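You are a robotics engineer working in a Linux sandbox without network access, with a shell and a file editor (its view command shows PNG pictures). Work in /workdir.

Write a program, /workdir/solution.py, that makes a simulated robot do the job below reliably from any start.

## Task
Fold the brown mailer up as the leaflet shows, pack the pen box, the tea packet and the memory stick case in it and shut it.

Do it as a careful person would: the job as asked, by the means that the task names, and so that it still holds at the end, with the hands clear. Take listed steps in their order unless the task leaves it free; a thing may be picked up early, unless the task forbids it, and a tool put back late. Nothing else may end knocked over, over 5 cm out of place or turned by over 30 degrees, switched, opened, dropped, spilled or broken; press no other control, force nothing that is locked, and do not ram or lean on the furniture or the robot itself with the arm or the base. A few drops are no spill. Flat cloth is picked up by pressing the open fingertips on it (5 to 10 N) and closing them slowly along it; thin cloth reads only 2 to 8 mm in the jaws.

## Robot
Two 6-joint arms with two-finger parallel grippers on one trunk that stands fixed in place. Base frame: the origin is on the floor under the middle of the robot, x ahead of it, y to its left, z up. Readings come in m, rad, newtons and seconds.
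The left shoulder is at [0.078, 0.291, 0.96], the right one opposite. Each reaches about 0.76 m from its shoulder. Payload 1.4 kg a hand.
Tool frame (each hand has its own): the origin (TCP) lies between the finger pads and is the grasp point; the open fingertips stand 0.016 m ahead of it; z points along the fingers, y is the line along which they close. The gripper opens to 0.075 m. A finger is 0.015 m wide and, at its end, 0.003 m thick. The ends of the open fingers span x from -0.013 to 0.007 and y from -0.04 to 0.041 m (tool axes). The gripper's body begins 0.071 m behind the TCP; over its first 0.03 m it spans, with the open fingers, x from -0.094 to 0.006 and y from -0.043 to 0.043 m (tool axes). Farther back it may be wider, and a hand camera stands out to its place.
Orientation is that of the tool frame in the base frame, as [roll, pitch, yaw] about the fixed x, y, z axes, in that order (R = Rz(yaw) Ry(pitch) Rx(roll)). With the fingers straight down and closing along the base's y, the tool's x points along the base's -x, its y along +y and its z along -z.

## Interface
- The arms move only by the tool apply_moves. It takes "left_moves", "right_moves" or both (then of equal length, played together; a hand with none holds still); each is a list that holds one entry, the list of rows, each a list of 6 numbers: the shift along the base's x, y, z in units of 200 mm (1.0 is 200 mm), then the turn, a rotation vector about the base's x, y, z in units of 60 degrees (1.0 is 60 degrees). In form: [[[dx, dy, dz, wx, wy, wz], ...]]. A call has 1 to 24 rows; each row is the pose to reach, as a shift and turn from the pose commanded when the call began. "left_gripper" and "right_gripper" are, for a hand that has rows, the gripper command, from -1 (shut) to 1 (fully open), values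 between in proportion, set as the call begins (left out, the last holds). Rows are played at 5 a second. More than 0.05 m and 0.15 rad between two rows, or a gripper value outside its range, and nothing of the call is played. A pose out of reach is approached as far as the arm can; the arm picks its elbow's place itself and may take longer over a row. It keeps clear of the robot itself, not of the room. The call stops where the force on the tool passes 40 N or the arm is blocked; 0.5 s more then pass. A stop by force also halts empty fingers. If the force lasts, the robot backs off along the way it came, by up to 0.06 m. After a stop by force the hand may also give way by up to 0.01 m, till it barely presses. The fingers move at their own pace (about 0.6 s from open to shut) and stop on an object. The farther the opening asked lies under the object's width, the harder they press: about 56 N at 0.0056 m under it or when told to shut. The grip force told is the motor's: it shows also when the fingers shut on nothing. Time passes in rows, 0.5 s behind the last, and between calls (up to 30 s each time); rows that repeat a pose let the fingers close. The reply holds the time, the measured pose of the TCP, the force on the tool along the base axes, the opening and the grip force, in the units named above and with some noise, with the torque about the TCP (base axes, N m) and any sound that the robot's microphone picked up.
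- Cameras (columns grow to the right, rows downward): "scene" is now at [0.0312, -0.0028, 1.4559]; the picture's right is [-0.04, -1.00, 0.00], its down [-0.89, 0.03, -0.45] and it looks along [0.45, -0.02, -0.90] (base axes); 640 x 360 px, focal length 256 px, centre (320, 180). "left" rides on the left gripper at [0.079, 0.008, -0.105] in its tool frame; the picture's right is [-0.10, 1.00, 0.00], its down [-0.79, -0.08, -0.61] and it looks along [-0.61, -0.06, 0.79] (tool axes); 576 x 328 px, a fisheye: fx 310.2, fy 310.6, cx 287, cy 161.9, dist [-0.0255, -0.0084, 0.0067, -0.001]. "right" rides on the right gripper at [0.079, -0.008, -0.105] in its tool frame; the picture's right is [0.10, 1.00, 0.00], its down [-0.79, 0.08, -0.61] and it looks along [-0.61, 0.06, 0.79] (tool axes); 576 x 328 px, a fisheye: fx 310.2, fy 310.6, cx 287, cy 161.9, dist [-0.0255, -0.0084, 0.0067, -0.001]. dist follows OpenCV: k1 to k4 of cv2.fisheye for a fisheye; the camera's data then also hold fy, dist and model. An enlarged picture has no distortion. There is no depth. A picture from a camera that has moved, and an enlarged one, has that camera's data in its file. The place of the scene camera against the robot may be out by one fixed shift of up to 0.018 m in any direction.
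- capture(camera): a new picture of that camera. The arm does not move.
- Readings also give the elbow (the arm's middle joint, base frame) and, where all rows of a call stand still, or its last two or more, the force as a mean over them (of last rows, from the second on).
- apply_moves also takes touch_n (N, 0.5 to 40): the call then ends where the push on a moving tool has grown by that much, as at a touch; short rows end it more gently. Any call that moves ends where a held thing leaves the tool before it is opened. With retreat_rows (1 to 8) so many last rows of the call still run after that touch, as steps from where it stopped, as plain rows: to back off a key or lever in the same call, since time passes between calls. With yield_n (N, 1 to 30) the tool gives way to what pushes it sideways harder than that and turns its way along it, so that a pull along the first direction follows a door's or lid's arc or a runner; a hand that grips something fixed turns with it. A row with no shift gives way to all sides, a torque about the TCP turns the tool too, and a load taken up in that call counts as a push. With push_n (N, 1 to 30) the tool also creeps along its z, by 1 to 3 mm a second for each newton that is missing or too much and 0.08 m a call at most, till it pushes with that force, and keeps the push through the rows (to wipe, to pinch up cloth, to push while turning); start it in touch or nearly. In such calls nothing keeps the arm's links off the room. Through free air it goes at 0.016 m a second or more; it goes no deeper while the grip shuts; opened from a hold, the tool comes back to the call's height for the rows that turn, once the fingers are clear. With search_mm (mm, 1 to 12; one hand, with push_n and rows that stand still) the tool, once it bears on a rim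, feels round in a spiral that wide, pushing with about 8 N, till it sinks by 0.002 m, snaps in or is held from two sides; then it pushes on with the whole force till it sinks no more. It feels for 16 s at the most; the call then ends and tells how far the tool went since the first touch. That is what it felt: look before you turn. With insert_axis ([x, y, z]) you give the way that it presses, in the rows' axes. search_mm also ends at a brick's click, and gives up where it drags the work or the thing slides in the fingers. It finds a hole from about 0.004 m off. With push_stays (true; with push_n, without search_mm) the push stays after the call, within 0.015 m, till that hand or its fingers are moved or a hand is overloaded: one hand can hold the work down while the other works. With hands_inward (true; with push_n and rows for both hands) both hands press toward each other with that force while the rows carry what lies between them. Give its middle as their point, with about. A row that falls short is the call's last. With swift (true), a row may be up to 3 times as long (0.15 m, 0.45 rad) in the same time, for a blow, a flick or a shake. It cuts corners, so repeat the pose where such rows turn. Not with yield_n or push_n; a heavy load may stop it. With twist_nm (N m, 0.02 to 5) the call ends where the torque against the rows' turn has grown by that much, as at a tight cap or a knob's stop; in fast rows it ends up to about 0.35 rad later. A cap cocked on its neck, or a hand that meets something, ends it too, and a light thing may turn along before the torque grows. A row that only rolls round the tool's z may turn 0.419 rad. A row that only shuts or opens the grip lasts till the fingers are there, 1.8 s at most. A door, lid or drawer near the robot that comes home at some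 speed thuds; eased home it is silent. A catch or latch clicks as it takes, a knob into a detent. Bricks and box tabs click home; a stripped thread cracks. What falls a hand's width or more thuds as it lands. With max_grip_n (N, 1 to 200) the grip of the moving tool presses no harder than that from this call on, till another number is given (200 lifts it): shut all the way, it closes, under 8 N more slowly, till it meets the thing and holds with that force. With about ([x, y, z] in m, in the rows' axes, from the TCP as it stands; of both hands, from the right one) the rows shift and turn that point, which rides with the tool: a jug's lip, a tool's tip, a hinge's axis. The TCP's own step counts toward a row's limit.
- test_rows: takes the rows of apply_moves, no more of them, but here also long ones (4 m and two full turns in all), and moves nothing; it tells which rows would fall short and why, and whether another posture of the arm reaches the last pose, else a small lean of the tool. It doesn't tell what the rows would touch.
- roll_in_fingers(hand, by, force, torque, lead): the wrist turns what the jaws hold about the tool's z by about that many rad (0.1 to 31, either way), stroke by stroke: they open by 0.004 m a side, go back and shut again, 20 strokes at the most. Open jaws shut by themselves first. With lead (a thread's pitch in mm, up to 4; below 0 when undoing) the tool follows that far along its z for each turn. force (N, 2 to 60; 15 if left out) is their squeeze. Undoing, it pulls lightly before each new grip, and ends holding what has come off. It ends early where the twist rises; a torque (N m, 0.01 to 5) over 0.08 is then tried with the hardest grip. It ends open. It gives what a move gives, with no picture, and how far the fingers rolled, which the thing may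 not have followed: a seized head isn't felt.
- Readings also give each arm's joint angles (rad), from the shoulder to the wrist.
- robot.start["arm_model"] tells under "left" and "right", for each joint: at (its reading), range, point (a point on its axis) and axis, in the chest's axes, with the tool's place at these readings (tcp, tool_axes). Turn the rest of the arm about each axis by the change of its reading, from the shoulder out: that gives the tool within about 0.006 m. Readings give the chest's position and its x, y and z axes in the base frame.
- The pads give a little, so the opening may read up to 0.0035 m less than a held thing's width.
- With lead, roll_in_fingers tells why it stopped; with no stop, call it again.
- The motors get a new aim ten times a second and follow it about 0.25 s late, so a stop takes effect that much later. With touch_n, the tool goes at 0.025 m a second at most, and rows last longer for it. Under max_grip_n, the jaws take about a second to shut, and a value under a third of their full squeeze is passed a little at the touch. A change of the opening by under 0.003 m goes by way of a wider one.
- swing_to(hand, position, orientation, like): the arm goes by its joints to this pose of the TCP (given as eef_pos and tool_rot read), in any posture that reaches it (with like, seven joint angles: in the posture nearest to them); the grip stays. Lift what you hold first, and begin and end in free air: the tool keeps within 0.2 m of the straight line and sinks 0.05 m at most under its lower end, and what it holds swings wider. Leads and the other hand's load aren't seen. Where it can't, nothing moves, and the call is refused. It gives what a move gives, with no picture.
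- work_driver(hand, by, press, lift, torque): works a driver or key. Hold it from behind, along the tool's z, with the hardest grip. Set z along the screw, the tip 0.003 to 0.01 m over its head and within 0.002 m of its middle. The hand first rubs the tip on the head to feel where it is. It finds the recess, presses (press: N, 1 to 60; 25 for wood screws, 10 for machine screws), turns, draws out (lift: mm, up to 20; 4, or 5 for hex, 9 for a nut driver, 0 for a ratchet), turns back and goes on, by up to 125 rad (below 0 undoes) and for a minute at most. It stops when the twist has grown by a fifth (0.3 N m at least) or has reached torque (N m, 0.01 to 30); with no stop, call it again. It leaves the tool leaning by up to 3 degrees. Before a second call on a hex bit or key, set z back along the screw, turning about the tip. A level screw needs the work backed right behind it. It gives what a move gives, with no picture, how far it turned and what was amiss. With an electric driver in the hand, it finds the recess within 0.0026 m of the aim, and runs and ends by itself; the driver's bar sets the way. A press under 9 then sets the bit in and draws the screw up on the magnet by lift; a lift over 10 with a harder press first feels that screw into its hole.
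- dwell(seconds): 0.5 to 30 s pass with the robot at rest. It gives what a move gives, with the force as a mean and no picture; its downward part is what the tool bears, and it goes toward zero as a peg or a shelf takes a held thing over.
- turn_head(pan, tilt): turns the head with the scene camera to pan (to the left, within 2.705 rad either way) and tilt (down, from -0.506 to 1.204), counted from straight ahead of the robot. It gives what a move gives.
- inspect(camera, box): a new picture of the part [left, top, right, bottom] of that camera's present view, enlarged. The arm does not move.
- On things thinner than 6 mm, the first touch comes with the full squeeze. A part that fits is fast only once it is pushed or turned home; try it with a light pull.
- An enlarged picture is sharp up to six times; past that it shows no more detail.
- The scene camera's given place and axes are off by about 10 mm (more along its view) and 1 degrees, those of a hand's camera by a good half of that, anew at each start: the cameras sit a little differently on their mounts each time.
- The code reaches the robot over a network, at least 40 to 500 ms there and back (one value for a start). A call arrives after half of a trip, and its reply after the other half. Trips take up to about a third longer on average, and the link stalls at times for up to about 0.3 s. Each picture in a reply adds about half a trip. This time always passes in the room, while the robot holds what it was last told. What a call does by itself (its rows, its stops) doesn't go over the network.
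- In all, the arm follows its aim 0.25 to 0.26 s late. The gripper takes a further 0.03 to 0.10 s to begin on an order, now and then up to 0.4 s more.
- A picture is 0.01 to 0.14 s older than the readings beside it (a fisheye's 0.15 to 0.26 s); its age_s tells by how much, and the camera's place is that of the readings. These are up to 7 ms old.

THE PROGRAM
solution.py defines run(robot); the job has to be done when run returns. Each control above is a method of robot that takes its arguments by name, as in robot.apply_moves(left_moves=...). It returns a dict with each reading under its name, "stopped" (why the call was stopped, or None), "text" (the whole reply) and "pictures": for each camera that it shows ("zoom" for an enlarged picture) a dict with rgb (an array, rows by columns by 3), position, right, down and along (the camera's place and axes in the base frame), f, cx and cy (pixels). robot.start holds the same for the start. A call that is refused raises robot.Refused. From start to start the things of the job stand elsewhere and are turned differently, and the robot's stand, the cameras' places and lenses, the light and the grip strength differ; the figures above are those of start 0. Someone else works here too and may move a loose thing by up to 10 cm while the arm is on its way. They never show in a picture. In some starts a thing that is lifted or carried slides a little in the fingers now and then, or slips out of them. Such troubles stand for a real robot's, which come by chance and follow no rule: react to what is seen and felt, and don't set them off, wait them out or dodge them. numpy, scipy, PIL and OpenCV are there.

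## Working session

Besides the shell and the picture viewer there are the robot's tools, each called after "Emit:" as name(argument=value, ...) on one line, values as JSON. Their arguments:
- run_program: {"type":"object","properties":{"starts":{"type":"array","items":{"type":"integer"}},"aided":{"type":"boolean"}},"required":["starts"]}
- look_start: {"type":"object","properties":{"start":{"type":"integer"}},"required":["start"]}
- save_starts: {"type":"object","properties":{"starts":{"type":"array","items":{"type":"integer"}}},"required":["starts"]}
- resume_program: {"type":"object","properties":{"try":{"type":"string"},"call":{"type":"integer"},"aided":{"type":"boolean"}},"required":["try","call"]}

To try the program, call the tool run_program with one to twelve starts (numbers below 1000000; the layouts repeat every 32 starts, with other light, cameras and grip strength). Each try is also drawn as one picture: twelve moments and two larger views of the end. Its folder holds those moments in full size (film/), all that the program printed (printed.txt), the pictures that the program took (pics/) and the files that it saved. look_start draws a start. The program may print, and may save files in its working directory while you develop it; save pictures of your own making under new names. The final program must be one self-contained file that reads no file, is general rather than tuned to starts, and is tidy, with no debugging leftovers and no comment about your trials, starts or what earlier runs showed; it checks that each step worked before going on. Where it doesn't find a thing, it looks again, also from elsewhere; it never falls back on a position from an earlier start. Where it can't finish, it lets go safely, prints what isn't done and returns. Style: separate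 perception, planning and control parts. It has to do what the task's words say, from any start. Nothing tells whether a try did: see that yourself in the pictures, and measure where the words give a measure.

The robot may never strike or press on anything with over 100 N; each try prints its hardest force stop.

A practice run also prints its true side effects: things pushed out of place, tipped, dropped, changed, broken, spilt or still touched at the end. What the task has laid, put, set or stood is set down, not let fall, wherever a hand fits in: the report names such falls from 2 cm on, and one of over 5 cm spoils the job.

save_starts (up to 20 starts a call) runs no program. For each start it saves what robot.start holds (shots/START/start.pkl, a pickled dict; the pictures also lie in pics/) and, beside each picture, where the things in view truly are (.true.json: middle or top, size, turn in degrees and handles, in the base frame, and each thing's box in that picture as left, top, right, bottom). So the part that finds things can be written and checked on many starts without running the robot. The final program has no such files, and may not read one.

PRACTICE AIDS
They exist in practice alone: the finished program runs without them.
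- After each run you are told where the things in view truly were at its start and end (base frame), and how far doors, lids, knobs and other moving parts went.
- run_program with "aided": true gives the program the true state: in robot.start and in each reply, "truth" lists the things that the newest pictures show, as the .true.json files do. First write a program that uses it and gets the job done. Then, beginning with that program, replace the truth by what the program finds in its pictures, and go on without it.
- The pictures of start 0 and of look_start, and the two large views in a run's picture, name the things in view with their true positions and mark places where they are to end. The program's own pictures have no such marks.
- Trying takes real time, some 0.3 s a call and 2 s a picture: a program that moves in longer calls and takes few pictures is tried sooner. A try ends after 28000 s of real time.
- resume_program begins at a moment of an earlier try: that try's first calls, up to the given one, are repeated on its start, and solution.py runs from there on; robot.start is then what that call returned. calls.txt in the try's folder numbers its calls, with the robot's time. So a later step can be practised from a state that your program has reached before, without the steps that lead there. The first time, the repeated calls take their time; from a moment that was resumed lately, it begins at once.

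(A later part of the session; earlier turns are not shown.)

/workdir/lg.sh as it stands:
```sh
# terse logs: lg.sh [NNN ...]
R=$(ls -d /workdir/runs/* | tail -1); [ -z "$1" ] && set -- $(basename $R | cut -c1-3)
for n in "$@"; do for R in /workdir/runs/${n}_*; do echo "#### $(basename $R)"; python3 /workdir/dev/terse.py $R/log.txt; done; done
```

```bash
cd /workdir; cat src/d_sight.py; cat dev/t_lid.py; cat /tmp/t.py; cat dev/terse.py
```

```text
# ---------------------------------------------------------------- perception: pictures

CARD_TINT = vec(0.2, -0.32)
MAP_CELL = 3.0


class View:
    """A picture of the scene camera, with what the robot's own arms hide marked."""

    def __init__(self, picture, mount=SAME, cast=vec(0, 0)):
        axes = Rotation.from_matrix(np.column_stack([picture[key] for key in ("right", "down", "along")]))
        self.pose = Pose(vec(*picture["position"]) * 1000, axes.as_matrix()) @ mount
        self.f, self.centre = picture["f"], vec(picture["cx"], picture["cy"]) - 0.5
        self.rgb = cv2.GaussianBlur(np.float32(picture["rgb"]), (0, 0), 0.7) * np.float32(np.exp([-cast[0], 0, -cast[1]]))
        logs = np.log(self.rgb + 4)
        self.tint = logs[..., ::2] - logs[..., 1:2]
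        self.light = np.log(self.rgb.mean(2) + 10)
        self.clear = np.ones(self.light.shape, np.float32)

    def project(self, points, pose=None):
        local = (pose or self.pose).local(points)
        return self.centre + self.f * local[..., :2] / local[..., 2:]

    def rays(self, pixels):
        flat = (np.asarray(pixels, float) - self.centre) / self.f
        return np.concatenate([flat, np.ones_like(flat[..., :1])], -1) @ self.pose.R.T

    def on_plane(self, pixels, height):
        rays = self.rays(pixels)
        return self.pose.p + rays * (height - self.pose.p[2]) / rays[..., 2:]

    def hide_arm(self, hand, tool):
        places = arm_at(hand, joints_for(hand, tool)[0])[0]
        for first, last, radius in ((places[1], places[2], 50), (places[2], places[3], 50), (places[3], places[4], 55),
                                    (places[4], tool.of([-44, 0, -95]), 62), (tool.of([-44, 0, -70]), tool.of([-20, 0, -35]), 50),
                                    (tool.of([-20, 0, -35]), tool.of(TIP), 24), (places[4], tool.of([85, 0, -105]), 28)):
            for point in np.linspace(first, last, 9):
                size = self.f * radius / self.pose.local(point)[2]
                if 0 < size < 2000:
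                    cv2.circle(self.clear, np.int32(self.project(point)).tolist(), int(size), 0, -1)

    def card(self):
        """From 0 to 1, how much each pixel has the card's colour."""
        red, blue = self.tint[..., 0], self.tint[..., 1]
        return above(red - blue, 0.27, 0.2) * above(red, 0.03, 0.1) * above(-red, -0.57, 0.1)

    def colours(self, card_light):
        """From 0 to 1, how much each pixel has the colour of each thing, of the table and of its mat."""
        red, blue, light = self.tint[..., 0], self.tint[..., 1], self.light - card_light
        grey = above(red, -0.06, 0.04) * above(-red, -0.11, 0.04) * above(blue, -0.18, 0.06)
        return {"pen box": above(blue, 0.15, 0.08) * above(-red, 0.05, 0.06),
                "tea packet": above(-red, 0.14, 0.1) * above(-blue, 0.13, 0.1),
                "memory stick case": grey * above(light, 0.15, 0.2),
                "table": above(-red, 0.07, 0.04) * above(-np.abs(blue - 0.04), -0.1, 0.04) * above(light, -0.35, 0.1),
                "mat": grey * above(-light, -0.15, 0.2)}


def above(value, limit, blur):
    return np.clip((value - limit) / blur + 0.5, 0, 1)


def sample(image, pixels, outside=0.0):
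    pixels = np.float32(pixels)
    grid = pixels.reshape(len(pixels), -1, 2)
    return cv2.remap(image, grid, None, cv2.INTER_LINEAR, borderValue=outside).reshape(pixels.shape[:-1] + image.shape[2:])


def paint(shape, polygons):
    mask = np.zeros(shape[:2], np.uint8)
    for polygon in polygons:
        cv2.fillConvexPoly(mask, np.int32(np.round(polygon * 16)), 1, shift=4)
    return mask


class Map:
    """A patch of a level plane, seen from straight above."""

    def __init__(self, low, high, height=TABLE, cell=MAP_CELL):
        self.low, self.cell = vec(*low), cell
        x, y = np.meshgrid(np.arange(low[0], high[0], cell), np.arange(low[1], high[1], cell))
        self.points = np.dstack([x, y, np.full(x.shape, height)])
        self.shape = x.shape

    def of(self, view, image):
        return sample(image, view.project(self.points))

    def cells(self, points):
        return (np.asarray(points)[..., :2] - self.low) / self.cell

    def paint(self, polygons):
        return paint(self.shape, [self.cells(polygon) for polygon in polygons])


# ---------------------------------------------------------------- perception: the mailer

def rim_of(outline, spacing=6):
    """Points along an outline, and points just inside and just ahead of each."""
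    outline = np.array([(x, y, 0) for x, y in outline])
    points = []
    for first, last in zip(outline, np.roll(outline, -1, 0)):
        count = round(np.linalg.norm(last - first) / spacing)
        ahead = unit(last - first)
        inward = np.cross(UP, ahead) * np.sign(np.cross(UP, ahead) @ (outline.mean(0) - first))
        points += [(point, point + inward, point + ahead) for point in np.linspace(first, last, 2 * count + 1)[1::2]]
    return np.array(points)


RIMS = {name: rim_of(panel.outline) for name, panel in PANELS.items()}


class Sketch:
    """How the mailer would look in a view, if it stood and were folded like this."""

    def __init__(self, view, frame, folds):
        self.view, self.poses = view, panel_poses(frame, folds)
        self.polygons = [view.project(polygon) for polygon in faces(self.poses)]
        self.mask = paint(view.light.shape, self.polygons)

    def edges(self):
        """The points of all panels' rims: in the picture, their outward directions, and whether they can be seen."""
        rims = np.vstack([self.poses[name].of(rim) for name, rim in RIMS.items()])
        pixels, inside, ahead = self.view.project(rims).transpose(1, 0, 2)
        normals = (ahead - pixels)[:, ::-1] * (1, -1)
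        normals *= (np.sign(((pixels - inside) * normals).sum(1)) / (np.linalg.norm(normals, axis=1) + 1e-9))[:, None]
        seen = sample(self.view.clear, pixels) > 0.5
        for name, panel in PANELS.items():
            eye, points = self.poses[name].local(self.view.pose.p), self.poses[name].local(rims[:, 0])
            crossing = points[:, :2] + (eye - points)[:, :2] * (points[:, 2] / (points[:, 2] - eye[2]))[:, None]
            outline = np.array(panel.outline)
            sides, offsets = np.roll(outline, -1, 0) - outline, crossing[:, None] - outline
            turning = sides[:, 0] * offsets[..., 1] - sides[:, 1] * offsets[..., 0]
            seen &= ~(((turning > 0).all(1) | (turning < 0).all(1)) & (points[:, 2] * np.sign(eye[2]) < -1))
        return pixels, normals, seen


class MailerFinder:
    """Fits the folding blank to one view."""

    def __init__(self, view):
        self.view = view
        self.card = view.card()
        self.vote = (2 * self.card - 1) * view.clear
        self.warmth = view.rgb[..., 0] - view.rgb[..., 2]
        slope = np.hypot(*(cv2.Sobel(view.light, cv2.CV_32F, *order) / 8 for order in ((1, 0), (0, 1))))
        self.edge_vote = 2 * (np.minimum(slope / 0.07, 1) - 0.3) * view.clear * cv2.dilate(self.card, np.ones((5, 5)))

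    def locate(self, frame, folds, radius, swing):
        """The frame near this one at which the outline covers the card best."""
        area = Map(frame.p[:2] - 420 - radius, frame.p[:2] + 420 + radius)
        votes, best = area.of(self.view, self.vote), (-np.inf, frame)
        border = int(radius / MAP_CELL)
        for yaw in frame.yaw + np.arange(-swing, swing + 1, 3):
            outline = [self.view.on_plane(self.view.project(face), TABLE)
                       for face in faces(panel_poses(on_table(*frame.p[:2], yaw), folds))]
            scores = cv2.matchTemplate(votes, np.float32(area.paint(outline)[border:-border, border:-border]), cv2.TM_CCORR)
            _, score, _, cell = cv2.minMaxLoc(scores)
            if score > best[0]:
                best = score, on_table(*(frame.p[:2] + (vec(*cell) - border) * MAP_CELL), yaw)
        return best[1]

    def score(self, frame, folds):
        sketch = Sketch(self.view, frame, folds)
        pixels, normals, seen = sketch.edges()
        half = normals[:, ::-1] * (1, -1) * 3 * self.view.f / np.linalg.norm(frame.p - self.view.pose.p)
        lines = np.zeros_like(sketch.mask)
        cv2.polylines(lines, np.int32(np.stack([pixels - half, pixels + half], 1)[seen] * 16), False, 1, 3, shift=4)
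        return (sketch.mask * self.vote).sum() + (lines * self.edge_vote).sum()

    def scan(self, frame, folds, choices):
        """The folds with those of the given angles that explain the picture best."""
        trials = [{**folds, **dict(zip(choices, map(float, angles)))} for angles in product(*choices.values())]
        return max([folds] + trials, key=lambda trial: self.score(frame, trial))

    def fit(self, frame, folds, doubts, radius=60, swing=12):
        """The frame and folds in the picture, and how well they fit. Each doubt gives the ranges of one or two folds."""
        for _ in range(2):
            frame = self.refine(self.locate(frame, folds, radius, swing), folds, [])[0]
            for doubt in doubts:
                folds = self.scan(frame, folds, {name: np.arange(low, high + 1, 2 * len(doubt)) for name, (low, high) in doubt.items()})
            radius, swing = 12, 3
        frame, _, _, share = self.refine(frame, folds, list(FLAT))
        for doubt in doubts:
            folds = self.scan(frame, folds, {name: folds[name] + np.arange(-3, 4) for name in doubt})
        return frame, folds, share

    def refine(self, frame, folds, names, level=False):
        """Pulls the outline onto the card's edges, by the frame, the named folds and, if asked, the camera's tilt and height.
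        Returns the frame, the folds, the camera's pose and the share of the outline that was met."""
        def state(values):
            tilt = turn([*values[3:5], 0]) if level else np.eye(3)
            camera = Pose(self.view.pose.p + level * values[5] * UP, tilt @ self.view.pose.R)
            return (on_table(*(frame.p[:2] + values[:2]), frame.yaw + values[2]),
                    {**folds, **{name: folds[name] + change for name, change in zip(names, values[6:])}}, camera)

        def rim(values):
            place, angles, camera = state(values)
            poses = panel_poses(place, angles)
            return self.view.project(np.vstack([poses[name].of(rim[:, 0]) for name, rim in RIMS.items()]), camera)

        values, doubt = np.zeros(6 + len(names)), vec(50, 50, 10, 1, 1, 12, *[2] * len(names))
        spread = 0.5 * self.view.f / np.linalg.norm(frame.p - self.view.pose.p)
        for reach in (9, 5, 3):
            sketch = Sketch(self.view, *state(values)[:2])
            pixels, normals, seen = sketch.edges()
            seen &= (sample(sketch.mask, pixels + 3 * normals) + sample(sketch.mask, pixels + 6 * normals)) == 0
            if seen.sum() < 20:
                return frame, folds, self.view.pose, 0
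            pixels, normals, steps = rim(values)[seen], normals[seen], np.arange(-reach, reach + 0.1, 0.25)
            line = pixels[:, None] + normals[:, None] * steps[:, None]
            drop = sample(self.warmth, line - normals[:, None]) - sample(self.warmth, line + normals[:, None])
            found = line[np.arange(len(line)), drop.argmax(1)]
            good = (sample(self.card, found - 3 * normals) - sample(self.card, found + 3 * normals)) > 0.5

            def misses(values):
                return ((found - rim(values)[seen]) * normals).sum(1)[good] - spread

            values = least_squares(lambda v: np.r_[misses(v), v / doubt], values, loss="soft_l1", f_scale=0.7,
                                   x_scale=doubt, max_nfev=12).x
        return (*state(values), (np.abs(misses(values)) < 2.5).sum() / len(good))


def find_lid_crease(view, frame, folds):
    """The fold of a lid that is well down, from the first step in brightness on the way from its hinge to the front."""
    crease = [(hand * x, PANELS["tuck"].hinge[1], 0) for hand in HANDS for x in range(53, 71)]
    for angle in range(53, 104):
        pixels = view.project(panel_poses(frame, {**folds, "lid": angle})["lid"].of(crease))
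        if abs(np.mean(sample(view.light, pixels - (0, 2)) - sample(view.light, pixels + (0, 2)))) > 0.035:
            break
    return angle


# ---------------------------------------------------------------- perception: the table and the things

Table = namedtuple("Table", "front right area clutter")


def find_table(view, colours):
    """The table's front and right edges, and a map of what lies on it besides the card."""
    area = Map((120, -620), (760, 420))
    top, clear = area.of(view, colours["table"]) > 0.5, area.of(view, view.clear) > 0.5
    bare = top | (area.of(view, colours["mat"] + view.card()) > 0.5)
    top = cv2.morphologyEx(np.uint8(top), cv2.MORPH_OPEN, np.ones((5, 5))) > 0
    x, y = area.points[0, :, 0], area.points[:, 0, 1]
    fronts = [x[row.argmax()] for row, seen in zip(top, clear) if row.any() and seen[max(row.argmax() - 3, 0)]]
    rights = [y[row.argmax()] for row, seen in zip(top.T, clear.T) if row.any() and seen[max(row.argmax() - 3, 0)]]
    if min(len(fronts), len(rights)) < 15:
        return None
    clutter = cv2.morphologyEx(np.uint8(~bare & clear), cv2.MORPH_OPEN, np.ones((4, 4)))
    return Table(np.percentile(fronts, 30), np.percentile(rights, 30), area, clutter)


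def find_thing(view, colours, name, low, high):
    """The pose of a thing that lies between two corners of the table, or None."""
    thing = THINGS[name]
    area = Map(vec(*low) - 90, vec(*high) + 90, TABLE + 0.75 * thing.height, 2)
    clear = area.of(view, view.clear)
    colour, patch, best = area.of(view, colours[name]) * clear, Map((-90, -90), (91, 91), cell=2), (0.45, None)
    for yaw in range(0, 180, 2):
        inner, outer = (np.float32(patch.paint([footprint(on_table(0, 0, yaw), thing.length + more, thing.width + more)]))
                        for more in (3, 22))
        ring = outer - inner
        seen = np.maximum(cv2.matchTemplate(clear, inner / inner.sum(), cv2.TM_CCORR), 0.75)
        scores = cv2.matchTemplate(colour, inner / inner.sum() - 1.2 * ring / ring.sum(), cv2.TM_CCORR) / np.sqrt(seen)
        _, score, _, cell = cv2.minMaxLoc(scores)
        if score > best[0]:
            best = score, on_table(*(vec(*low) + 2 * vec(*cell)), yaw)
    return best[1]


def find_fingertip(view, tool, frame):
    """Where the near corner of shut fingers touches the flat blank, or None."""
    blank = cv2.erode(Sketch(view, frame, FLAT).mask, np.ones((15, 15))) > 0
    pixels = np.dstack(np.indices(view.light.shape)[::-1])
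    expected, behind = view.project([tool.of(CORNER), tool.of(CORNER - (20, 0, 28))])
    scale = view.f / np.linalg.norm(tool.p - view.pose.p)
    card = cv2.morphologyEx(np.uint8(view.card() > 0.5), cv2.MORPH_OPEN, np.ones((3, 3)))
    dark = np.uint8(blank & (card == 0) & (view.light < np.median(view.light[card > 0]) - 0.1)
                    & (np.linalg.norm(pixels - expected, axis=2) < 48 * scale))
    count, parts = cv2.connectedComponents(cv2.morphologyEx(dark, cv2.MORPH_OPEN, np.ones((3, 3))))
    if count < 2:
        return None
    finger = pixels[parts == np.bincount(parts.ravel())[1:].argmax() + 1]
    lead = finger @ unit(expected - behind)
    corner = finger[lead > lead.max() - 1.5 * scale].mean(0)
    return view.on_plane(corner, TABLE + CARD + 1) if np.linalg.norm(corner - expected) < 42 * scale else None


class Eyes:
    """The scene camera, with what has been learnt of its mount and its colours."""

    def __init__(self, robot, arms):
        self.robot, self.arms = robot, arms
        self.mount, self.cast, self.card_light = SAME, vec(0, 0), 0
        self.whole = None

    def turn(self, pan, tilt):
        self.robot.turn_head(pan=pan, tilt=tilt)
        self.whole = self.robot.capture(camera="scene")["pictures"]["scene"]
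        return self.marked(self.whole)

    def marked(self, picture):
        view = View(picture, self.mount, self.cast)
        for hand in HANDS:
            view.hide_arm(hand, self.arms.pose(hand))
        return view

    def view(self, points, margin=16):
        """An enlarged view of these points."""
        whole = View(self.whole, self.mount)
        pixels, size = whole.project(points), vec(*whole.light.shape[::-1])
        box = [*np.clip(pixels.min(0) - margin, 0, size - 40), *np.clip(pixels.max(0) + margin, 40, size)]
        return self.marked(self.robot.inspect(camera="scene", box=[int(value) for value in box])["pictures"]["zoom"])

    def learn(self, frame):
        """Takes the camera's tilt, height and colours from the flat blank near this frame. Returns its frame, or None."""
        view = self.view(corners(frame, FLAT))
        finder = MailerFinder(view)
        frame, _, camera, share = finder.refine(finder.locate(frame, FLAT, 30, 6), FLAT, [], level=True)
        if share < 0.7:
            return None
        inside = Sketch(view, frame, FLAT).mask * view.clear > 0
        self.mount = self.mount @ view.pose.inverse() @ camera
        self.cast = self.cast + np.median(view.tint[inside], 0) - CARD_TINT
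        self.card_light = np.median(view.light[inside])
        return frame

    def shift(self, by):
        self.mount = self.mount.shifted(by @ View(self.whole).pose.R)

    def things(self, names, low, high):
        """The poses of those of the named things that are seen between two corners of the table."""
        view = self.view([(x, y, TABLE) for x in (low[0] - 50, high[0] + 50) for y in (low[1] - 50, high[1] + 50)], 4)
        colours = view.colours(self.card_light)
        found = {name: find_thing(view, colours, name, low, high) for name in names}
        return {name: pose for name, pose in found.items() if pose}

    def off_middle(self, name, pose):
        """How far along its length a held thing is from this pose, by the strip of it that the hand leaves in view."""
        thing = THINGS[name]
        view = self.view(footprint(pose, thing.length + 100, thing.width + 70))
        band = Map((-thing.length / 2 - 50, -thing.width / 2 - 30), (thing.length / 2 + 50, thing.width / 2 + 10), thing.height / 2, 1)
        colour = sample(view.colours(self.card_light)[name], view.project(pose.of(band.points))) > 0.5
        along = band.points[0, :, 0][cv2.morphologyEx(np.uint8(colour), cv2.MORPH_OPEN, np.ones((4, 4))).any(0)]
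        return (along[0] + along[-1]) / 2 if len(along) and abs(np.ptp(along) - thing.length) < 14 else 0
import sys; sys.argv=sys.argv[:1]+sys.argv[1:]
exec(open('/workdir/dev/t_look.py').read().split("if __name__")[0])
import os
cache='/workdir/dev/lid_cache.pkl'; C=pickle.load(open(cache,'rb')) if os.path.exists(cache) else {}
for f in sorted(glob.glob('/workdir/runs/0[7-9]*_*/look_*.pkl')+glob.glob('/workdir/runs/1*_*/look_*.pkl')):
    if f in C or int(f[-7:-4])<300 and f.split('/')[3]>'076': continue
    d=pickle.load(open(f,'rb'))
    if not d['doubts'] or 'lid' not in d['doubts'][0] or d['folds']['lid']!=90: C[f]=None; continue
    d,v=load(f.split('/')[3],f[-7:-4]); F,fo,q=MailerFinder(v).fit(Pose(*d['frame']),d['folds'],d['doubts'],*d['more']); C[f]=(tuple(F),fo,q)
pickle.dump(C,open(cache,'wb'))
def each():
    for f,c in C.items():
        if c and c[1]['lid']>47:
            d,v=load(f.split('/')[3],f[-7:-4]); yield f.split('/')[3]+':'+f[-7:-4],d,v,Pose(*c[0]),c[1]
if __name__=='__main__':
  for name,d,v,F,fo in each():
    crease=[(h*x,PANELS['tuck'].hinge[1],0) for h in HANDS for x in range(53,71)]; o=[]
    for a in range(53,104,2):
        px=v.project(panel_poses(F,{**fo,'lid':a})['lid'].of(crease)); o.append(np.mean(sample(v.light,px-(0,2))-sample(v.light,px+(0,2))))
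    print(name,'true',d['true'].get('lid'),'got',find_lid_crease(v,F,fo),' '.join('%d'%round(100*x) for x in o))
__name__='x'
exec(open('/workdir/dev/t_lid.py').read())
for name,d,v,F,fo in each():
    red=np.log(v.rgb[...,0]+10)
    crease=[(x,PANELS['tuck'].hinge[1],0) for x in range(-74,75,2)]; o=[]
    for a in range(53,100):
        px=v.project(panel_poses(F,{**fo,'lid':a})['lid'].of(crease)); o.append(np.median(sample(red,px-(0,2.5))-sample(red,px+(0,2.5))))
    o=np.array(o); k=np.abs(o[:31]).argmax()
    print(name,d['true'].get('lid'),'max<84: %.3f at %d'%(o[k],53+k),'first',[53+int((np.abs(o)>t).argmax()) for t in (0.02,0.03,0.04)])
import sys,re
out=[];row=[]
def flush():
    if row: out.append(' '.join(row)); row.clear()
for l in open(sys.argv[1]):
    l=l.rstrip()
    m=re.match(r'== (\w+) done (\d+)',l)
    if m: row.append(f"[{''.join(w[:3] if k==len(m[1].split('_'))-1 else w[0] for k,w in enumerate(m[1].split('_')))}:{m[2]}]"); continue
    m=re.match(r'(\d+) look q(\S+) (.*?) ?e(\S+),(\S+),(\S+)(.*)',l)
    if m:
        seen=list(dict.fromkeys(re.findall(r'(\S+) (\S+/\S+)',m[3])))
        row.append(' '.join(k+v.replace('/?','') for k,v in seen)+(f' ({m[1]} q{m[2]} e{m[4]},{m[5]}{m[7]})' if float(m[2])<0.85 or abs(float(m[4]))>9 or abs(float(m[5]))>9 or ' T' in m[7] else '')); continue
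    if 'heard: click' in l: row.append('click*%d'%l.count('click')); continue
    if 'offmid' in l: row.append('off'+l.split()[-1]); continue
    if l.startswith('matched'): row.append('M'+re.sub(r'\s+',' ',l[8:])); continue
    if re.match(r'\d+ things \w none$',l): row.append(l.split()[2]+'?'); continue
    if l.startswith('END'):
        l=' '.join(w for w in l.split() if not re.match(r'(Rfe|Lfe|Rbe|Lbe|Row|Low)=(89|90)$|(Riw|Liw|Rwt|Lwt)=(8\d|9\d)$',w))
    flush(); out.append(l[:150].replace('the commanded pose is now the measured one','').replace('(the readings are from after the stop)',''))
flush(); print('\n'.join(out))
```

```bash
cd /workdir; sh lg.sh 081 | cut -c1-600; awk '$1>=93 && $1<=112' runs/081_start11/moves.txt | cut -c1-220
```

```text
#### 081_start1
M[-6.6 1.4] [0. 0.] [sur:11] t? [mroo:22] M[-4.5 -1.9] [ 2.2 -3. ] [pbla:42] Rbe87 Lbe88/89 [fbear:76] FW23/24 FW85/85 [ffwal:104] Rfe101/97 Lfe96/95 [ffear:132] Row46/45 [crsid:148] BW85/85 BW85/85 click*2 Row89 BW83 [frsid:196] Low46 click*2 Low89/90 BW83 [flsid:230] off-8/-9 t?
  !! 252 put_in:9 stopped in row 10 (right hand): the held thing left the tool; 
  HITCH 252 stopped in row 10 (right hand): the held thing left the tool; 
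t? [pac:285] lid1 tuck48/47 [btuc:308] lid33 tuck48/47 Lw85/86 Rw85/86 [bwin:319] lid56 tuck67/97 lid57 tuck61 [shu:341]
END FW=90 BW=83 Lw=89 lid=96 Rw=89 tuck=83 p[-9 -9 11] t[ -6 -13 27] m[ -9 -23 43]
#### 081_start10
M[-5.7 8.3] [0. 0.]
11 things p@353,-320 e-9,12,-1 t@428,-207 e-10,11,0 m@584,-254 e-8,8,1
[sur:11]
13 things t@428,-207 e-14,11,-6
22 things p@353,-320 e-9,12,-1 t@475,-305 e-11,11,1 m@584,-254 e-8,8,1
[mroo:22] M[-3.6 1.9] [ 1. -5.8] [pbla:42] Rbe105 Lbe92/94 [fbear:74] FW24/25 FW89/88 [ffwal:102] Rfe100/95 Lfe99/94 [ffear:130] Row49/45 [crsid:146] BW86/86 BW86/86 click*2 Row89 BW82 [frsid:194] Low48 click*2 Low89/90 BW83 [flsid:228] off-2/-3
  !! 250 put_in:9 stopped in row 3 (right hand): the held thing left the tool; 
  HITCH 250 stopped in row 3 (right hand): the held thing left the tool; 
m? [pac:284] lid0 tuck46 [btuc:298] lid35 tuck47/44 Lw90/87 Rw89/87 [bwin:308] lid56 tuck56 lid57 tuck59 [shu:329]
END FW=89 BW=83 Lw=89 lid=96 tuck=82 Rw=89 p[-3 -6 11] t[ 9 -3 27] m[-10 45 23]
#### 081_start11
M[-6.6 16.9] [0. 0.]
11 things p@327,-261 e-11,20,-1 t@444,-232 e-14,19,1 m@566,-162 e-10,15,-3
[sur:11]
13 things t@444,-232 e-14,19,1
22 things p@327,-261 e-11,20,-1 t@467,-313 e-15,20,-1 m@566,-162 e-10,15,-3
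m?
33 things p@327,-261 e-11,20,-1 t@467,-313 e-15,20,-1 m@547,-176 e-9,15,-4
[mroo:33] M[-4. 1.9] [-0.3 -6. ] [pbla:59] Rbe102 Lbe93/94 [fbear:93] FW17/19
  !! 112 raise_front_wall:6 stopped in row 2 (right hand): the force on the tool passed its limit at 40 N ; the 
FW90/90 [ffwal:122] Rfe100/93 Lfe84/86 [ffear:150]
  HITCH 155 the jaws missed the card
Row0/0 Row44/43 [crsid:176] BW83/84 BW86/87 BW86/87 click*2
  !! 229 let_go:4 left hand out of reach: row 1 (row 1: the arm can't take that pose from this posture; short by 0.0 m and 0.07 rad)
  !! 232 rest:6 left hand out of reach: row 2 (row 2: the arm would meet the robot's body; short by 0.026 m and 0.07 rad)
Row89 BW82 [frsid:234]
  HITCH 238 the jaws missed the card
Low0/0
  HITCH 247 the jaws missed the card
Low0/0
  HITCH 258 the jaws missed the card
Low1/0
Stopped: folding the left outer wall: the jaws missed the card. Not done: fold left side, pack, bend tuck, bend wings, shut
END FW=91 BW=83 Lfe=97 Rw=-1 Low=0 lid=-0 Lwt=0 Liw=0 Lbe=94 Lw=1 tuck=0 p[ 549 -165 8] t[562 -57 8] m[434 45 8]
#### 081_start21
M[-4. 8.7] [0. 0.] [sur:11] p?
24 things t@501,-125 e-9,11,1
[mroo:49] M[-4.2 0.7] [ 1.2 -6. ] [pbla:75] Rbe90 Lbe95/96 [fbear:109] FW23/23 FW88/87 [ffwal:137] Rfe100/96 Lfe100/96 [ffear:165] Row46/45 [crsid:181] BW87/87 BW87/87 click*2 Row89/90 BW83 [frsid:229] Low48 click*2 Low89/90 BW83 [flsid:263] off7/6 [pac:309] lid0 tuck49 [btuc:332] lid35 tuck50/47 Lw87/87 Rw87/87 [bwin:342] lid55 tuck64/99 lid57 tuck65 [shu:364]
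END FW=91 BW=83 Lw=89 Rw=89 lid=98 tuck=80 p[-8 -2 11] t[-14 0 27] m[-9 42 23]
#### 081_start31
M[-1.8 -0.7] [0. 0.] [sur:11] [mroo:33] M[-2.2 -2.6] [ 0.5 -3.6] [pbla:59] Rbe103 Lbe92/92 [fbear:93] FW20/24 (107 q0.97 e-3,-3  @393,47,-91 T2) FW88/88 [ffwal:121] Rfe102/96 Lfe95/96 [ffear:149] Row47/45 [crsid:165] BW87/87 BW87/87 click*2 Row89 BW83 [frsid:213] Low48 click*2 Low89/90 BW83 [flsid:247] p? off-2/-3 [pac:291] lid1 tuck48 [btuc:314] lid34 tuck50/47 Lw86/86 Rw93/86 [bwin:325] lid54 tuck67/98 lid56 tuck67/82 [shu:347]
END FW=90 BW=83 Rw=89 lid=97 Lw=89 tuck=82 p[-3 -5 11] t[-11 -9 27] m[ -6 -15 43]
#### 081_start8
M[-0.6 6.1] [0. 0.] [sur:11]
22 things p@441,-287 e-11,10,0 t@494,-203 e-10,8,-1 m@649,-281 e-11,4,0
[mroo:22] M[-3.1 1.3] [-1. -5.8] [pbla:42] Rbe102 Lbe94/95 [fbear:76] FW23/24 FW89/89 [ffwal:104] Rfe101/96 Lfe93/95 [ffear:132] Row47/46 [crsid:148] BW86/86 BW86/86 click*2 Row89 BW84 [frsid:197] Low48 click*2 Low89/90 BW84 [flsid:231] off-14/-14
264 things m@649,-281 e-15,-4,-4
[pac:275] lid-1 tuck49 [btuc:289] lid31/22 tuck52/48 Lw74/79 Rw41/40 (299 q0.73 e0,-0  @423,68,-98) lid31/26 tuck53/47 Lw43/49 Rw41/40
  !! 315 wings_in:18 left hand out of reach: row 1 (row 1: joint 4 at its end (1 is at the shoulder); short by 0.015 m and 0.017 rad)
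  !! 316 wings_in:18 left hand out of reach: row 1 (row 1: joint 4 at its end (1 is at the shoulder); short by 0.008 m and 0.017 rad)
  !! 317 wings_in:18 left hand out of reach: row 1 (row 1: joint 4 at its end (1 is at the shoulder); short by 0.006 m and 0.017 rad)
  !! 318 wings_in:18 left hand out of reach: row 1 (row 1: joint 4 at its end (1 is at the shoulder); short by 0.007 m and 0.017 rad)
  HITCH 318 left hand out of reach, approached as far as the arm can: row 1 (row 1: joint 4 at its end (1 is at the should
lid31/31 tuck47/47 Lw84/85 Rw88 [bwin:323]
  !! 328 tuck_in:24 right hand out of reach: row 2 (row 2: the arm would meet the other arm; short by 0.006 m and 0.035 rad)
  !! 329 tuck_in:24 right hand out of reach: row 1 (row 1: the arm would meet the other arm; short by 0.007 m and 0.035 rad)
  !! 330 tuck_in:24 right hand out of reach: row 1 (row 1: the arm would meet the other arm; short by 0.005 m and 0.035 rad)
  !! 331 tuck_in:24 right hand out of reach: row 1 (row 1: the arm would meet the other arm; short by 0.005 m and 0.017 rad)
  HITCH 331 right hand out of reach, approached as far as the arm can: row 1 (row 1: the arm would meet the other arm; sho
lid47/46 tuck47/48 lid53/73 tuck66/98
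  !! 352 press_lid:8 right hand out of reach: row 2 (row 2: joint 4 at its end (1 is at the shoulder); short by 0.007 m and 0.017 rad)
lid56/98 tuck45/81
  !! 361 press_lid:8 right hand out of reach: row 2 (row 2: joint 4 at its end (1 is at the shoulder); short by 0.01 m and 0.035 rad)
lid56/98 tuck45/81
  !! 368 press_lid:8 right hand out of reach: row 2 (row 2: joint 4 at its end (1 is at the shoulder); short by 0.009 m and 0.017 rad)
lid56/98 tuck45/81
  !! 375 press_lid:8 right hand out of reach: row 2 (row 2: joint 4 at its end (1 is at the shoulder); short by 0.01 m and 0.035 rad)
lid56/98 tuck45/81
Stopped: shutting the lid: right hand out of reach, approached as far as the arm can: row 1 (row 1: the arm would meet the other arm; short by 0.005 m
END FW=90 BW=84 Rw=89 lid=98 tuck=81 Lw=89 p[ 2 -9 11] t[ 4 -11 27] m[-13 33 11]
93 look q0.98 Lbe 93/94 e-5,2,-0.0  @396,35,-90
94 pin:3 r[ 50 -78  18] F[-0.8 -0.1 -1.7] w0.1 R2  @396,35,-90
95 pin:4 r[ 52 -81  10] F[-3.   0.7 -7.8] w0.1 R7  @396,35,-90
96 pin:5 r[ 54 -85   6] F[  0.7   0.1 -20.3] w0.1 R22  @396,35,-90
97 crease_front_wall:4 l[93 78 23] F[-0.2  0.1 -0.3] w44.6 R2  @396,35,-90
98 crease_front_wall:4 l[90 78 23] F[ 0.4  0.2 -0.4] w2.1 R1 Lbe=87 @396,36,-89
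99 crease_front_wall:7 l[ 88  10 125] F[ 2.  -6.3  3.9] w2.0 R3 Row=3 FW=43 BW=14 Lbe=85 @380,37,-88 T43
100 crease_front_wall:8 l[90 54 83] F[ 0.3  0.3 -1. ] w2.0 R1 FW=22 BW=6 Lbe=86 @391,37,-88 T22
101 unpin:3 r[ 54 -88  43] F[0.5 0.2 1.3] w0.1 R1 Row=1 @390,37,-89 T22
102 crease_front_wall:10 l[92 77 24] F[-0.   0.1 -0.7] w2.0 R3 FW=19 BW=1 Lbe=88 @397,37,-88
103 let_go:3 l[92 78 25] F[-0.1 -0.1 -0.1] w2.0 R0  @397,37,-88
104 let_go:4 l[92 77 23] F[ 0.1 -0.1  0.3] w29.9 R2  @397,37,-88
105 let_go:5 l[97 68 80] F[0.2 0.  1.3] w29.9 R0  @397,37,-88
106 rest:6 r[ 463 -131  175] F[ 0.6 -0.2 -0.3] w0.1 R3 l[ 392 -130  172] F[ 0.3 -0.2  1.3] w29.9 R1  @397,37,-88
107 look q0.98 FW 17/19 e-5,2,-0.8  @397,37,-88
108 pin:3 l[31 29 21] F[-2.8  0.3 -3.3] w0.3 R3  @397,37,-88
109 pin:4 l[30 26  9] F[-3.2  0.8 -6. ] w0.3 R6 Lbe=85 @397,37,-88
110 pin:5 l[33 23  2] F[  0.5  -0.3 -20.1] w0.3 R20  @397,37,-88
```

```bash
cd /workdir; awk '$1>=110 && $1<=126' runs/081_start11/moves.txt | cut -c1-260; sed -n '111,116p' runs/081_start11/calls.txt | cut -c1-400; awk '$1>=150 && $1<=157' runs/081_start11/moves.txt | cut -c1-260; grep -h "stopped" runs/0[7-8]*/log.txt | cut -c1-200 | sort | uniq | head -30
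```

```text
110 pin:5 l[33 23  2] F[  0.5  -0.3 -20.1] w0.3 R20  @397,37,-88
113 raise_front_wall:6 r[  28 -134   12] F[-1.3  1.2 -4.2] w0.1 R5  @402,37,-88
115 raise_front_wall:12 r[ 31 -18  48] F[-0.6  3.4 -3.7] w0.1 R5 FW=132 Rbe=94 @402,37,-88
116 raise_front_wall:15 r[ 33 -11  39] F[ -1.    7.9 -11.9] w0.1 R13 Rfe=-18 FW=144 Lfe=-18 @402,37,-88
117 raise_front_wall:15 r[33 -8 32] F[ -1.2   8.7 -18.6] w0.1 R18 Rfe=-43 FW=152 Lfe=-43 @402,37,-88
118 raise_front_wall:15 r[32 -6 24] F[ -1.1   6.9 -20.4] w0.1 R22 Rfe=-73 FW=160 Lfe=-73 @402,37,-88
119 raise_front_wall:16 r[  31 -104   84] F[ 0.3 -0.2  1.3] w0.1 R2 Rfe=-37 FW=90 Lfe=-37 @402,37,-88
120 unpin:3 l[37 16 30] F[0.4 0.  3.4] w0.3 R2 Lbe=84 @400,38,-88
121 rest:6 r[ 467 -144  173] F[0.1 0.2 0.5] w0.1 R2 l[ 399 -127  163] F[-1.9  0.9  8.1] w0.3 R1  @400,38,-88
122 look q0.99 FW 90/90 e-5,1,-0.2  @400,38,-88
123 pinch_front_wall:3 l[ 55 -55  34] F[ 1.5 -2.4  5.6] w44.5 R2  @400,38,-88
124 pinch_front_wall:3 l[ 54 -55  32] F[ 2.2 -2.7  7. ] w2.0 R1 FW=94 Lfe=-14 @396,39,-86
125 pinch_front_wall:7 l[ 54 -57  29] F[  2.7  -0.7 -10.1] w2.0 R17 FW=92 Lfe=-12 @396,39,-86 T1
126 look q0.91 e-4,0,-0.3  @396,39,-86 T1
111 222.9 s apply_moves
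112 224.1 s apply_moves
113 225.9 s apply_moves
114 231.3 s apply_moves
115 232.2 s apply_moves
116 234.2 s apply_moves
150 look q0.99 Lfe 84/86 e-5,1,-0.7  @382,45,-83
151 pinch_front_wall:3 l[ 28 -20  76] F[ -4.    0.  -13.1] w44.5 R19 FW=93 Lfe=91 @422,-9,-86
152 pinch_front_wall:3 l[ 27 -19  76] F[ -3.4  -0.3 -12.4] w44.5 R20  @423,-10,-86
153 pinch_front_wall:3 l[ 53 -56  29] F[ 1.3 -2.   5.2] w61.2 R2 FW=91 Lfe=86 @425,-11,-86
154 pinch_front_wall:3 l[ 53 -57  28] F[ 1.6 -2.   5.9] w0.0 R1  @425,-11,-86
155 pinch_front_wall:3 l[ 52 -56  28] F[ 1.9 -2.2  6.2] w61.3 R1  @425,-11,-86
156 withdraw:3 r[ 460 -172  169] F[0.  0.1 1.2] w30.3 R2 l[ 58 -57  20] F[ 2.5 -2.6  7.2] w61.3 R1  @425,-11,-86
157 withdraw:6 r[ 460 -173  169] F[0.  0.1 1.1] w42.0 R0 l[ 59 -56  20] F[ 2.7 -2.9  7.8] w73.0 R1  @425,-11,-86
  !! 112 raise_front_wall:6 stopped in row 2 (right hand): the force on the tool passed its limit at 40 N (the readings are from after the stop); the commanded pose is now the measured one
  !! 211 roll:30 heard: click, click | stopped in row 1 (left hand): the force on the tool passed its limit at 40 N (the readings are from after the stop); the commanded pose is now the m
  !! 250 put_in:9 stopped in row 3 (right hand): the held thing left the tool; the commanded pose is now the measured one
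  !! 252 put_in:9 stopped in row 10 (right hand): the held thing left the tool; the commanded pose is now the measured one
  !! 328 wings_in:15 stopped in row 7 (left hand): the held thing left the tool; the commanded pose is now the measured one
  !! 54 slip_under:1 stopped in row 15 (left hand): the force on the tool passed its limit at 40 N (the readings are from after the stop); the commanded pose is now the measured one
  !! 77 fold_back_ear:11 stopped in row 3 (left hand): the force on the tool passed its limit at 40 N (the readings are from after the stop); the commanded pose is now the measured one
  HITCH 211 stopped in row 1 (left hand): the force on the tool passed its limit at 40 N (the readings are from after the 
  HITCH 250 stopped in row 3 (right hand): the held thing left the tool; the commanded pose is now the measured one
  HITCH 252 stopped in row 10 (right hand): the held thing left the tool; the commanded pose is now the measured one
  HITCH 54 stopped in row 15 (left hand): the force on the tool passed its limit at 40 N (the readings are from after the
  HITCH 77 stopped in row 3 (left hand): the force on the tool passed its limit at 40 N (the readings are from after the 
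Stopped: folding the left back ear: stopped in row 3 (left hand): the force on the tool passed its limit at 40 N (the readings are from after the stop); the commanded pose is now the measured one. Not
Stopped: stopped in row 1 (left hand): the force on the tool passed its limit at 40 N (the readings are from after the stop); the commanded pose is now the measured one. Not done: fold left side, pack
```

```bash
cd /workdir; awk '$1>=310 && $1<=333' runs/081_start8/moves.txt | cut -c1-230; grep -h -B1 -A1 "out of reach" runs/0*/printed.txt | cut -c1-400 | head -20; ls runs/081_start8 | head -30
```

```text
310 wings_in:12 r[136  57  92] F[-2.6  2.1 -3.6] w2.1 R6 l[140  59  94] F[-2.2  1.9 -3.1] w2.1 R5 Rw=0 Lw=1 @475,73,-100
312 wings_in:14 r[ 82  38 123] F[ 0.4 -1.4 -2.4] w2.3 R4 l[ 87  34 121] F[-0.4 -0.1 -3. ] w2.1 R2 Rw=93 Lw=91 @462,75,-98
313 wings_in:16 r[83 20 99] F[ 0.   0.4 -2.6] w2.3 R6 l[87 21 99] F[-0.6  0.1 -2.8] w2.1 R2 Rw=92 Lw=92 @461,77,-99
314 wings_in:17 r[87 21 99] F[-0.5  0.6 -0. ] w12.4 R2 l[ 88  22 102] F[-0.8 -0.4  0.5] w12.4 R2 Rw=85 Lw=87 @461,77,-99
318 wings_in:18 r[ 86  -4 105] F[0. 0. 0.] w12.1 R2 l[ 86  10 106] F[-0.  0.  0.] w12.4 R1  @447,77,-100
319 withdraw:3 r[ 86  -4 104] F[ 0.1 -0.1  0.1] w12.1 R2 l[ 86  10 106] F[ 0. -0.  0.] w12.4 R2  @447,77,-100
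320 withdraw:6 r[ 85  -4 106] F[ 0.4 -0.3 -0.2] w24.4 R2 l[ 85  10 107] F[ 0.3 -0.1 -0. ] w24.3 R2 Rw=84 Lw=85 @447,77,-100
321 withdraw:7 r[ 78 -54 125] F[ 1.2 -0.1 -0.4] w24.4 R2 l[ 82 -40 126] F[0.6 0.7 0. ] w24.3 R3  @446,78,-100
322 rest:6 r[523 -85 178] F[ 1.8  0.2 -2.4] w24.4 R3 l[ 312 -226  176] F[ 1.  -0.6 -1.1] w24.3 R4 lid=31 @446,78,-100
323 look q0.98 lid 31/31 tuck 47/47 Lw 84/85 Rw 88/? e-3,-0,-0.9  @446,78,-100
325 tuck_in:20 l[-10  72  57] F[-0.3  0.5 -0.5] w0.4 R6 lid=32 @438,78,-98
326 tuck_in:22 r[ -3  -1 205] F[-0.1  0.8 -0.4] w58.1 R6  @438,78,-98
327 tuck_in:23 r[ -3 -24 168] F[-0.3  1.1 -1.1] w58.1 R5 l[-10  71  57] F[-0.2  0.6 -0.4] w0.4 R4 Rw=88 lid=43 tuck=62 Lw=88 @438,78,-98
331 tuck_in:24 r[ -1 -26 161] F[0. 0. 0.] w58.1 R5 l[-11  67  55] F[-0.  0.  0.] w0.4 R3 lid=45 tuck=67 @438,78,-98
332 withdraw:3 r[ -2 -27 162] F[ 0.   0.2 -0.1] w58.1 R1 l[-11  67  55] F[-0.  0. -0.] w0.4 R2  @438,78,-98
333 withdraw:6 r[ -2 -27 162] F[ 0.   0.2 -0.2] w70.2 R2 l[-11  69  56] F[ 0.2 -0.4  0.1] w12.1 R2 lid=46 @434,79,-98
left_elbow: [0.0988, 0.3095, 1.223]
left hand out of reach, approached as far as the arm can: row 8 (row 8: joint 4 at its end (1 is at the shoulder); short by 0.021 m and 0.0 rad)
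right_eef_pos: [0.2613, -0.46, 1.0059]
--
head pan, tilt: [-0.037, 1.108]
['stopped', 'text', 'clock', 'left_eef_pos', 'left_tool_rot', 'left_ft_force', 'left_wrist_torque', 'left_gripper_width', 'left_grasp_force', 'left_joint angles', 'left_elbow', 'left hand out of reach, approached as far as the arm can', 'right_eef_pos', 'right_tool_rot', 'right_ft_force', 'right_wrist_torque', 'right_gripper_width', 'right_grasp_force', 'right_joint angles', 'right_elbow', "left j
taken
--
Stopped: shutting the lid: right hand out of reach, approached as far as the arm can: row 1 (row 1: the arm would meet the other arm; short by 0.005 m and 0.017 rad). Not done: shut
calls.txt
film
film.png
log.txt
look_010.pkl
look_023.pkl
look_029.pkl
look_035.pkl
look_042.pkl
look_059.pkl
look_076.pkl
look_090.pkl
look_104.pkl
look_108.pkl
look_118.pkl
look_122.pkl
look_132.pkl
look_136.pkl
look_148.pkl
look_172.pkl
look_173.pkl
look_197.pkl
look_201.pkl
look_209.pkl
look_231.pkl
look_247.pkl
look_261.pkl
look_275.pkl
look_289.pkl
look_299.pkl
```

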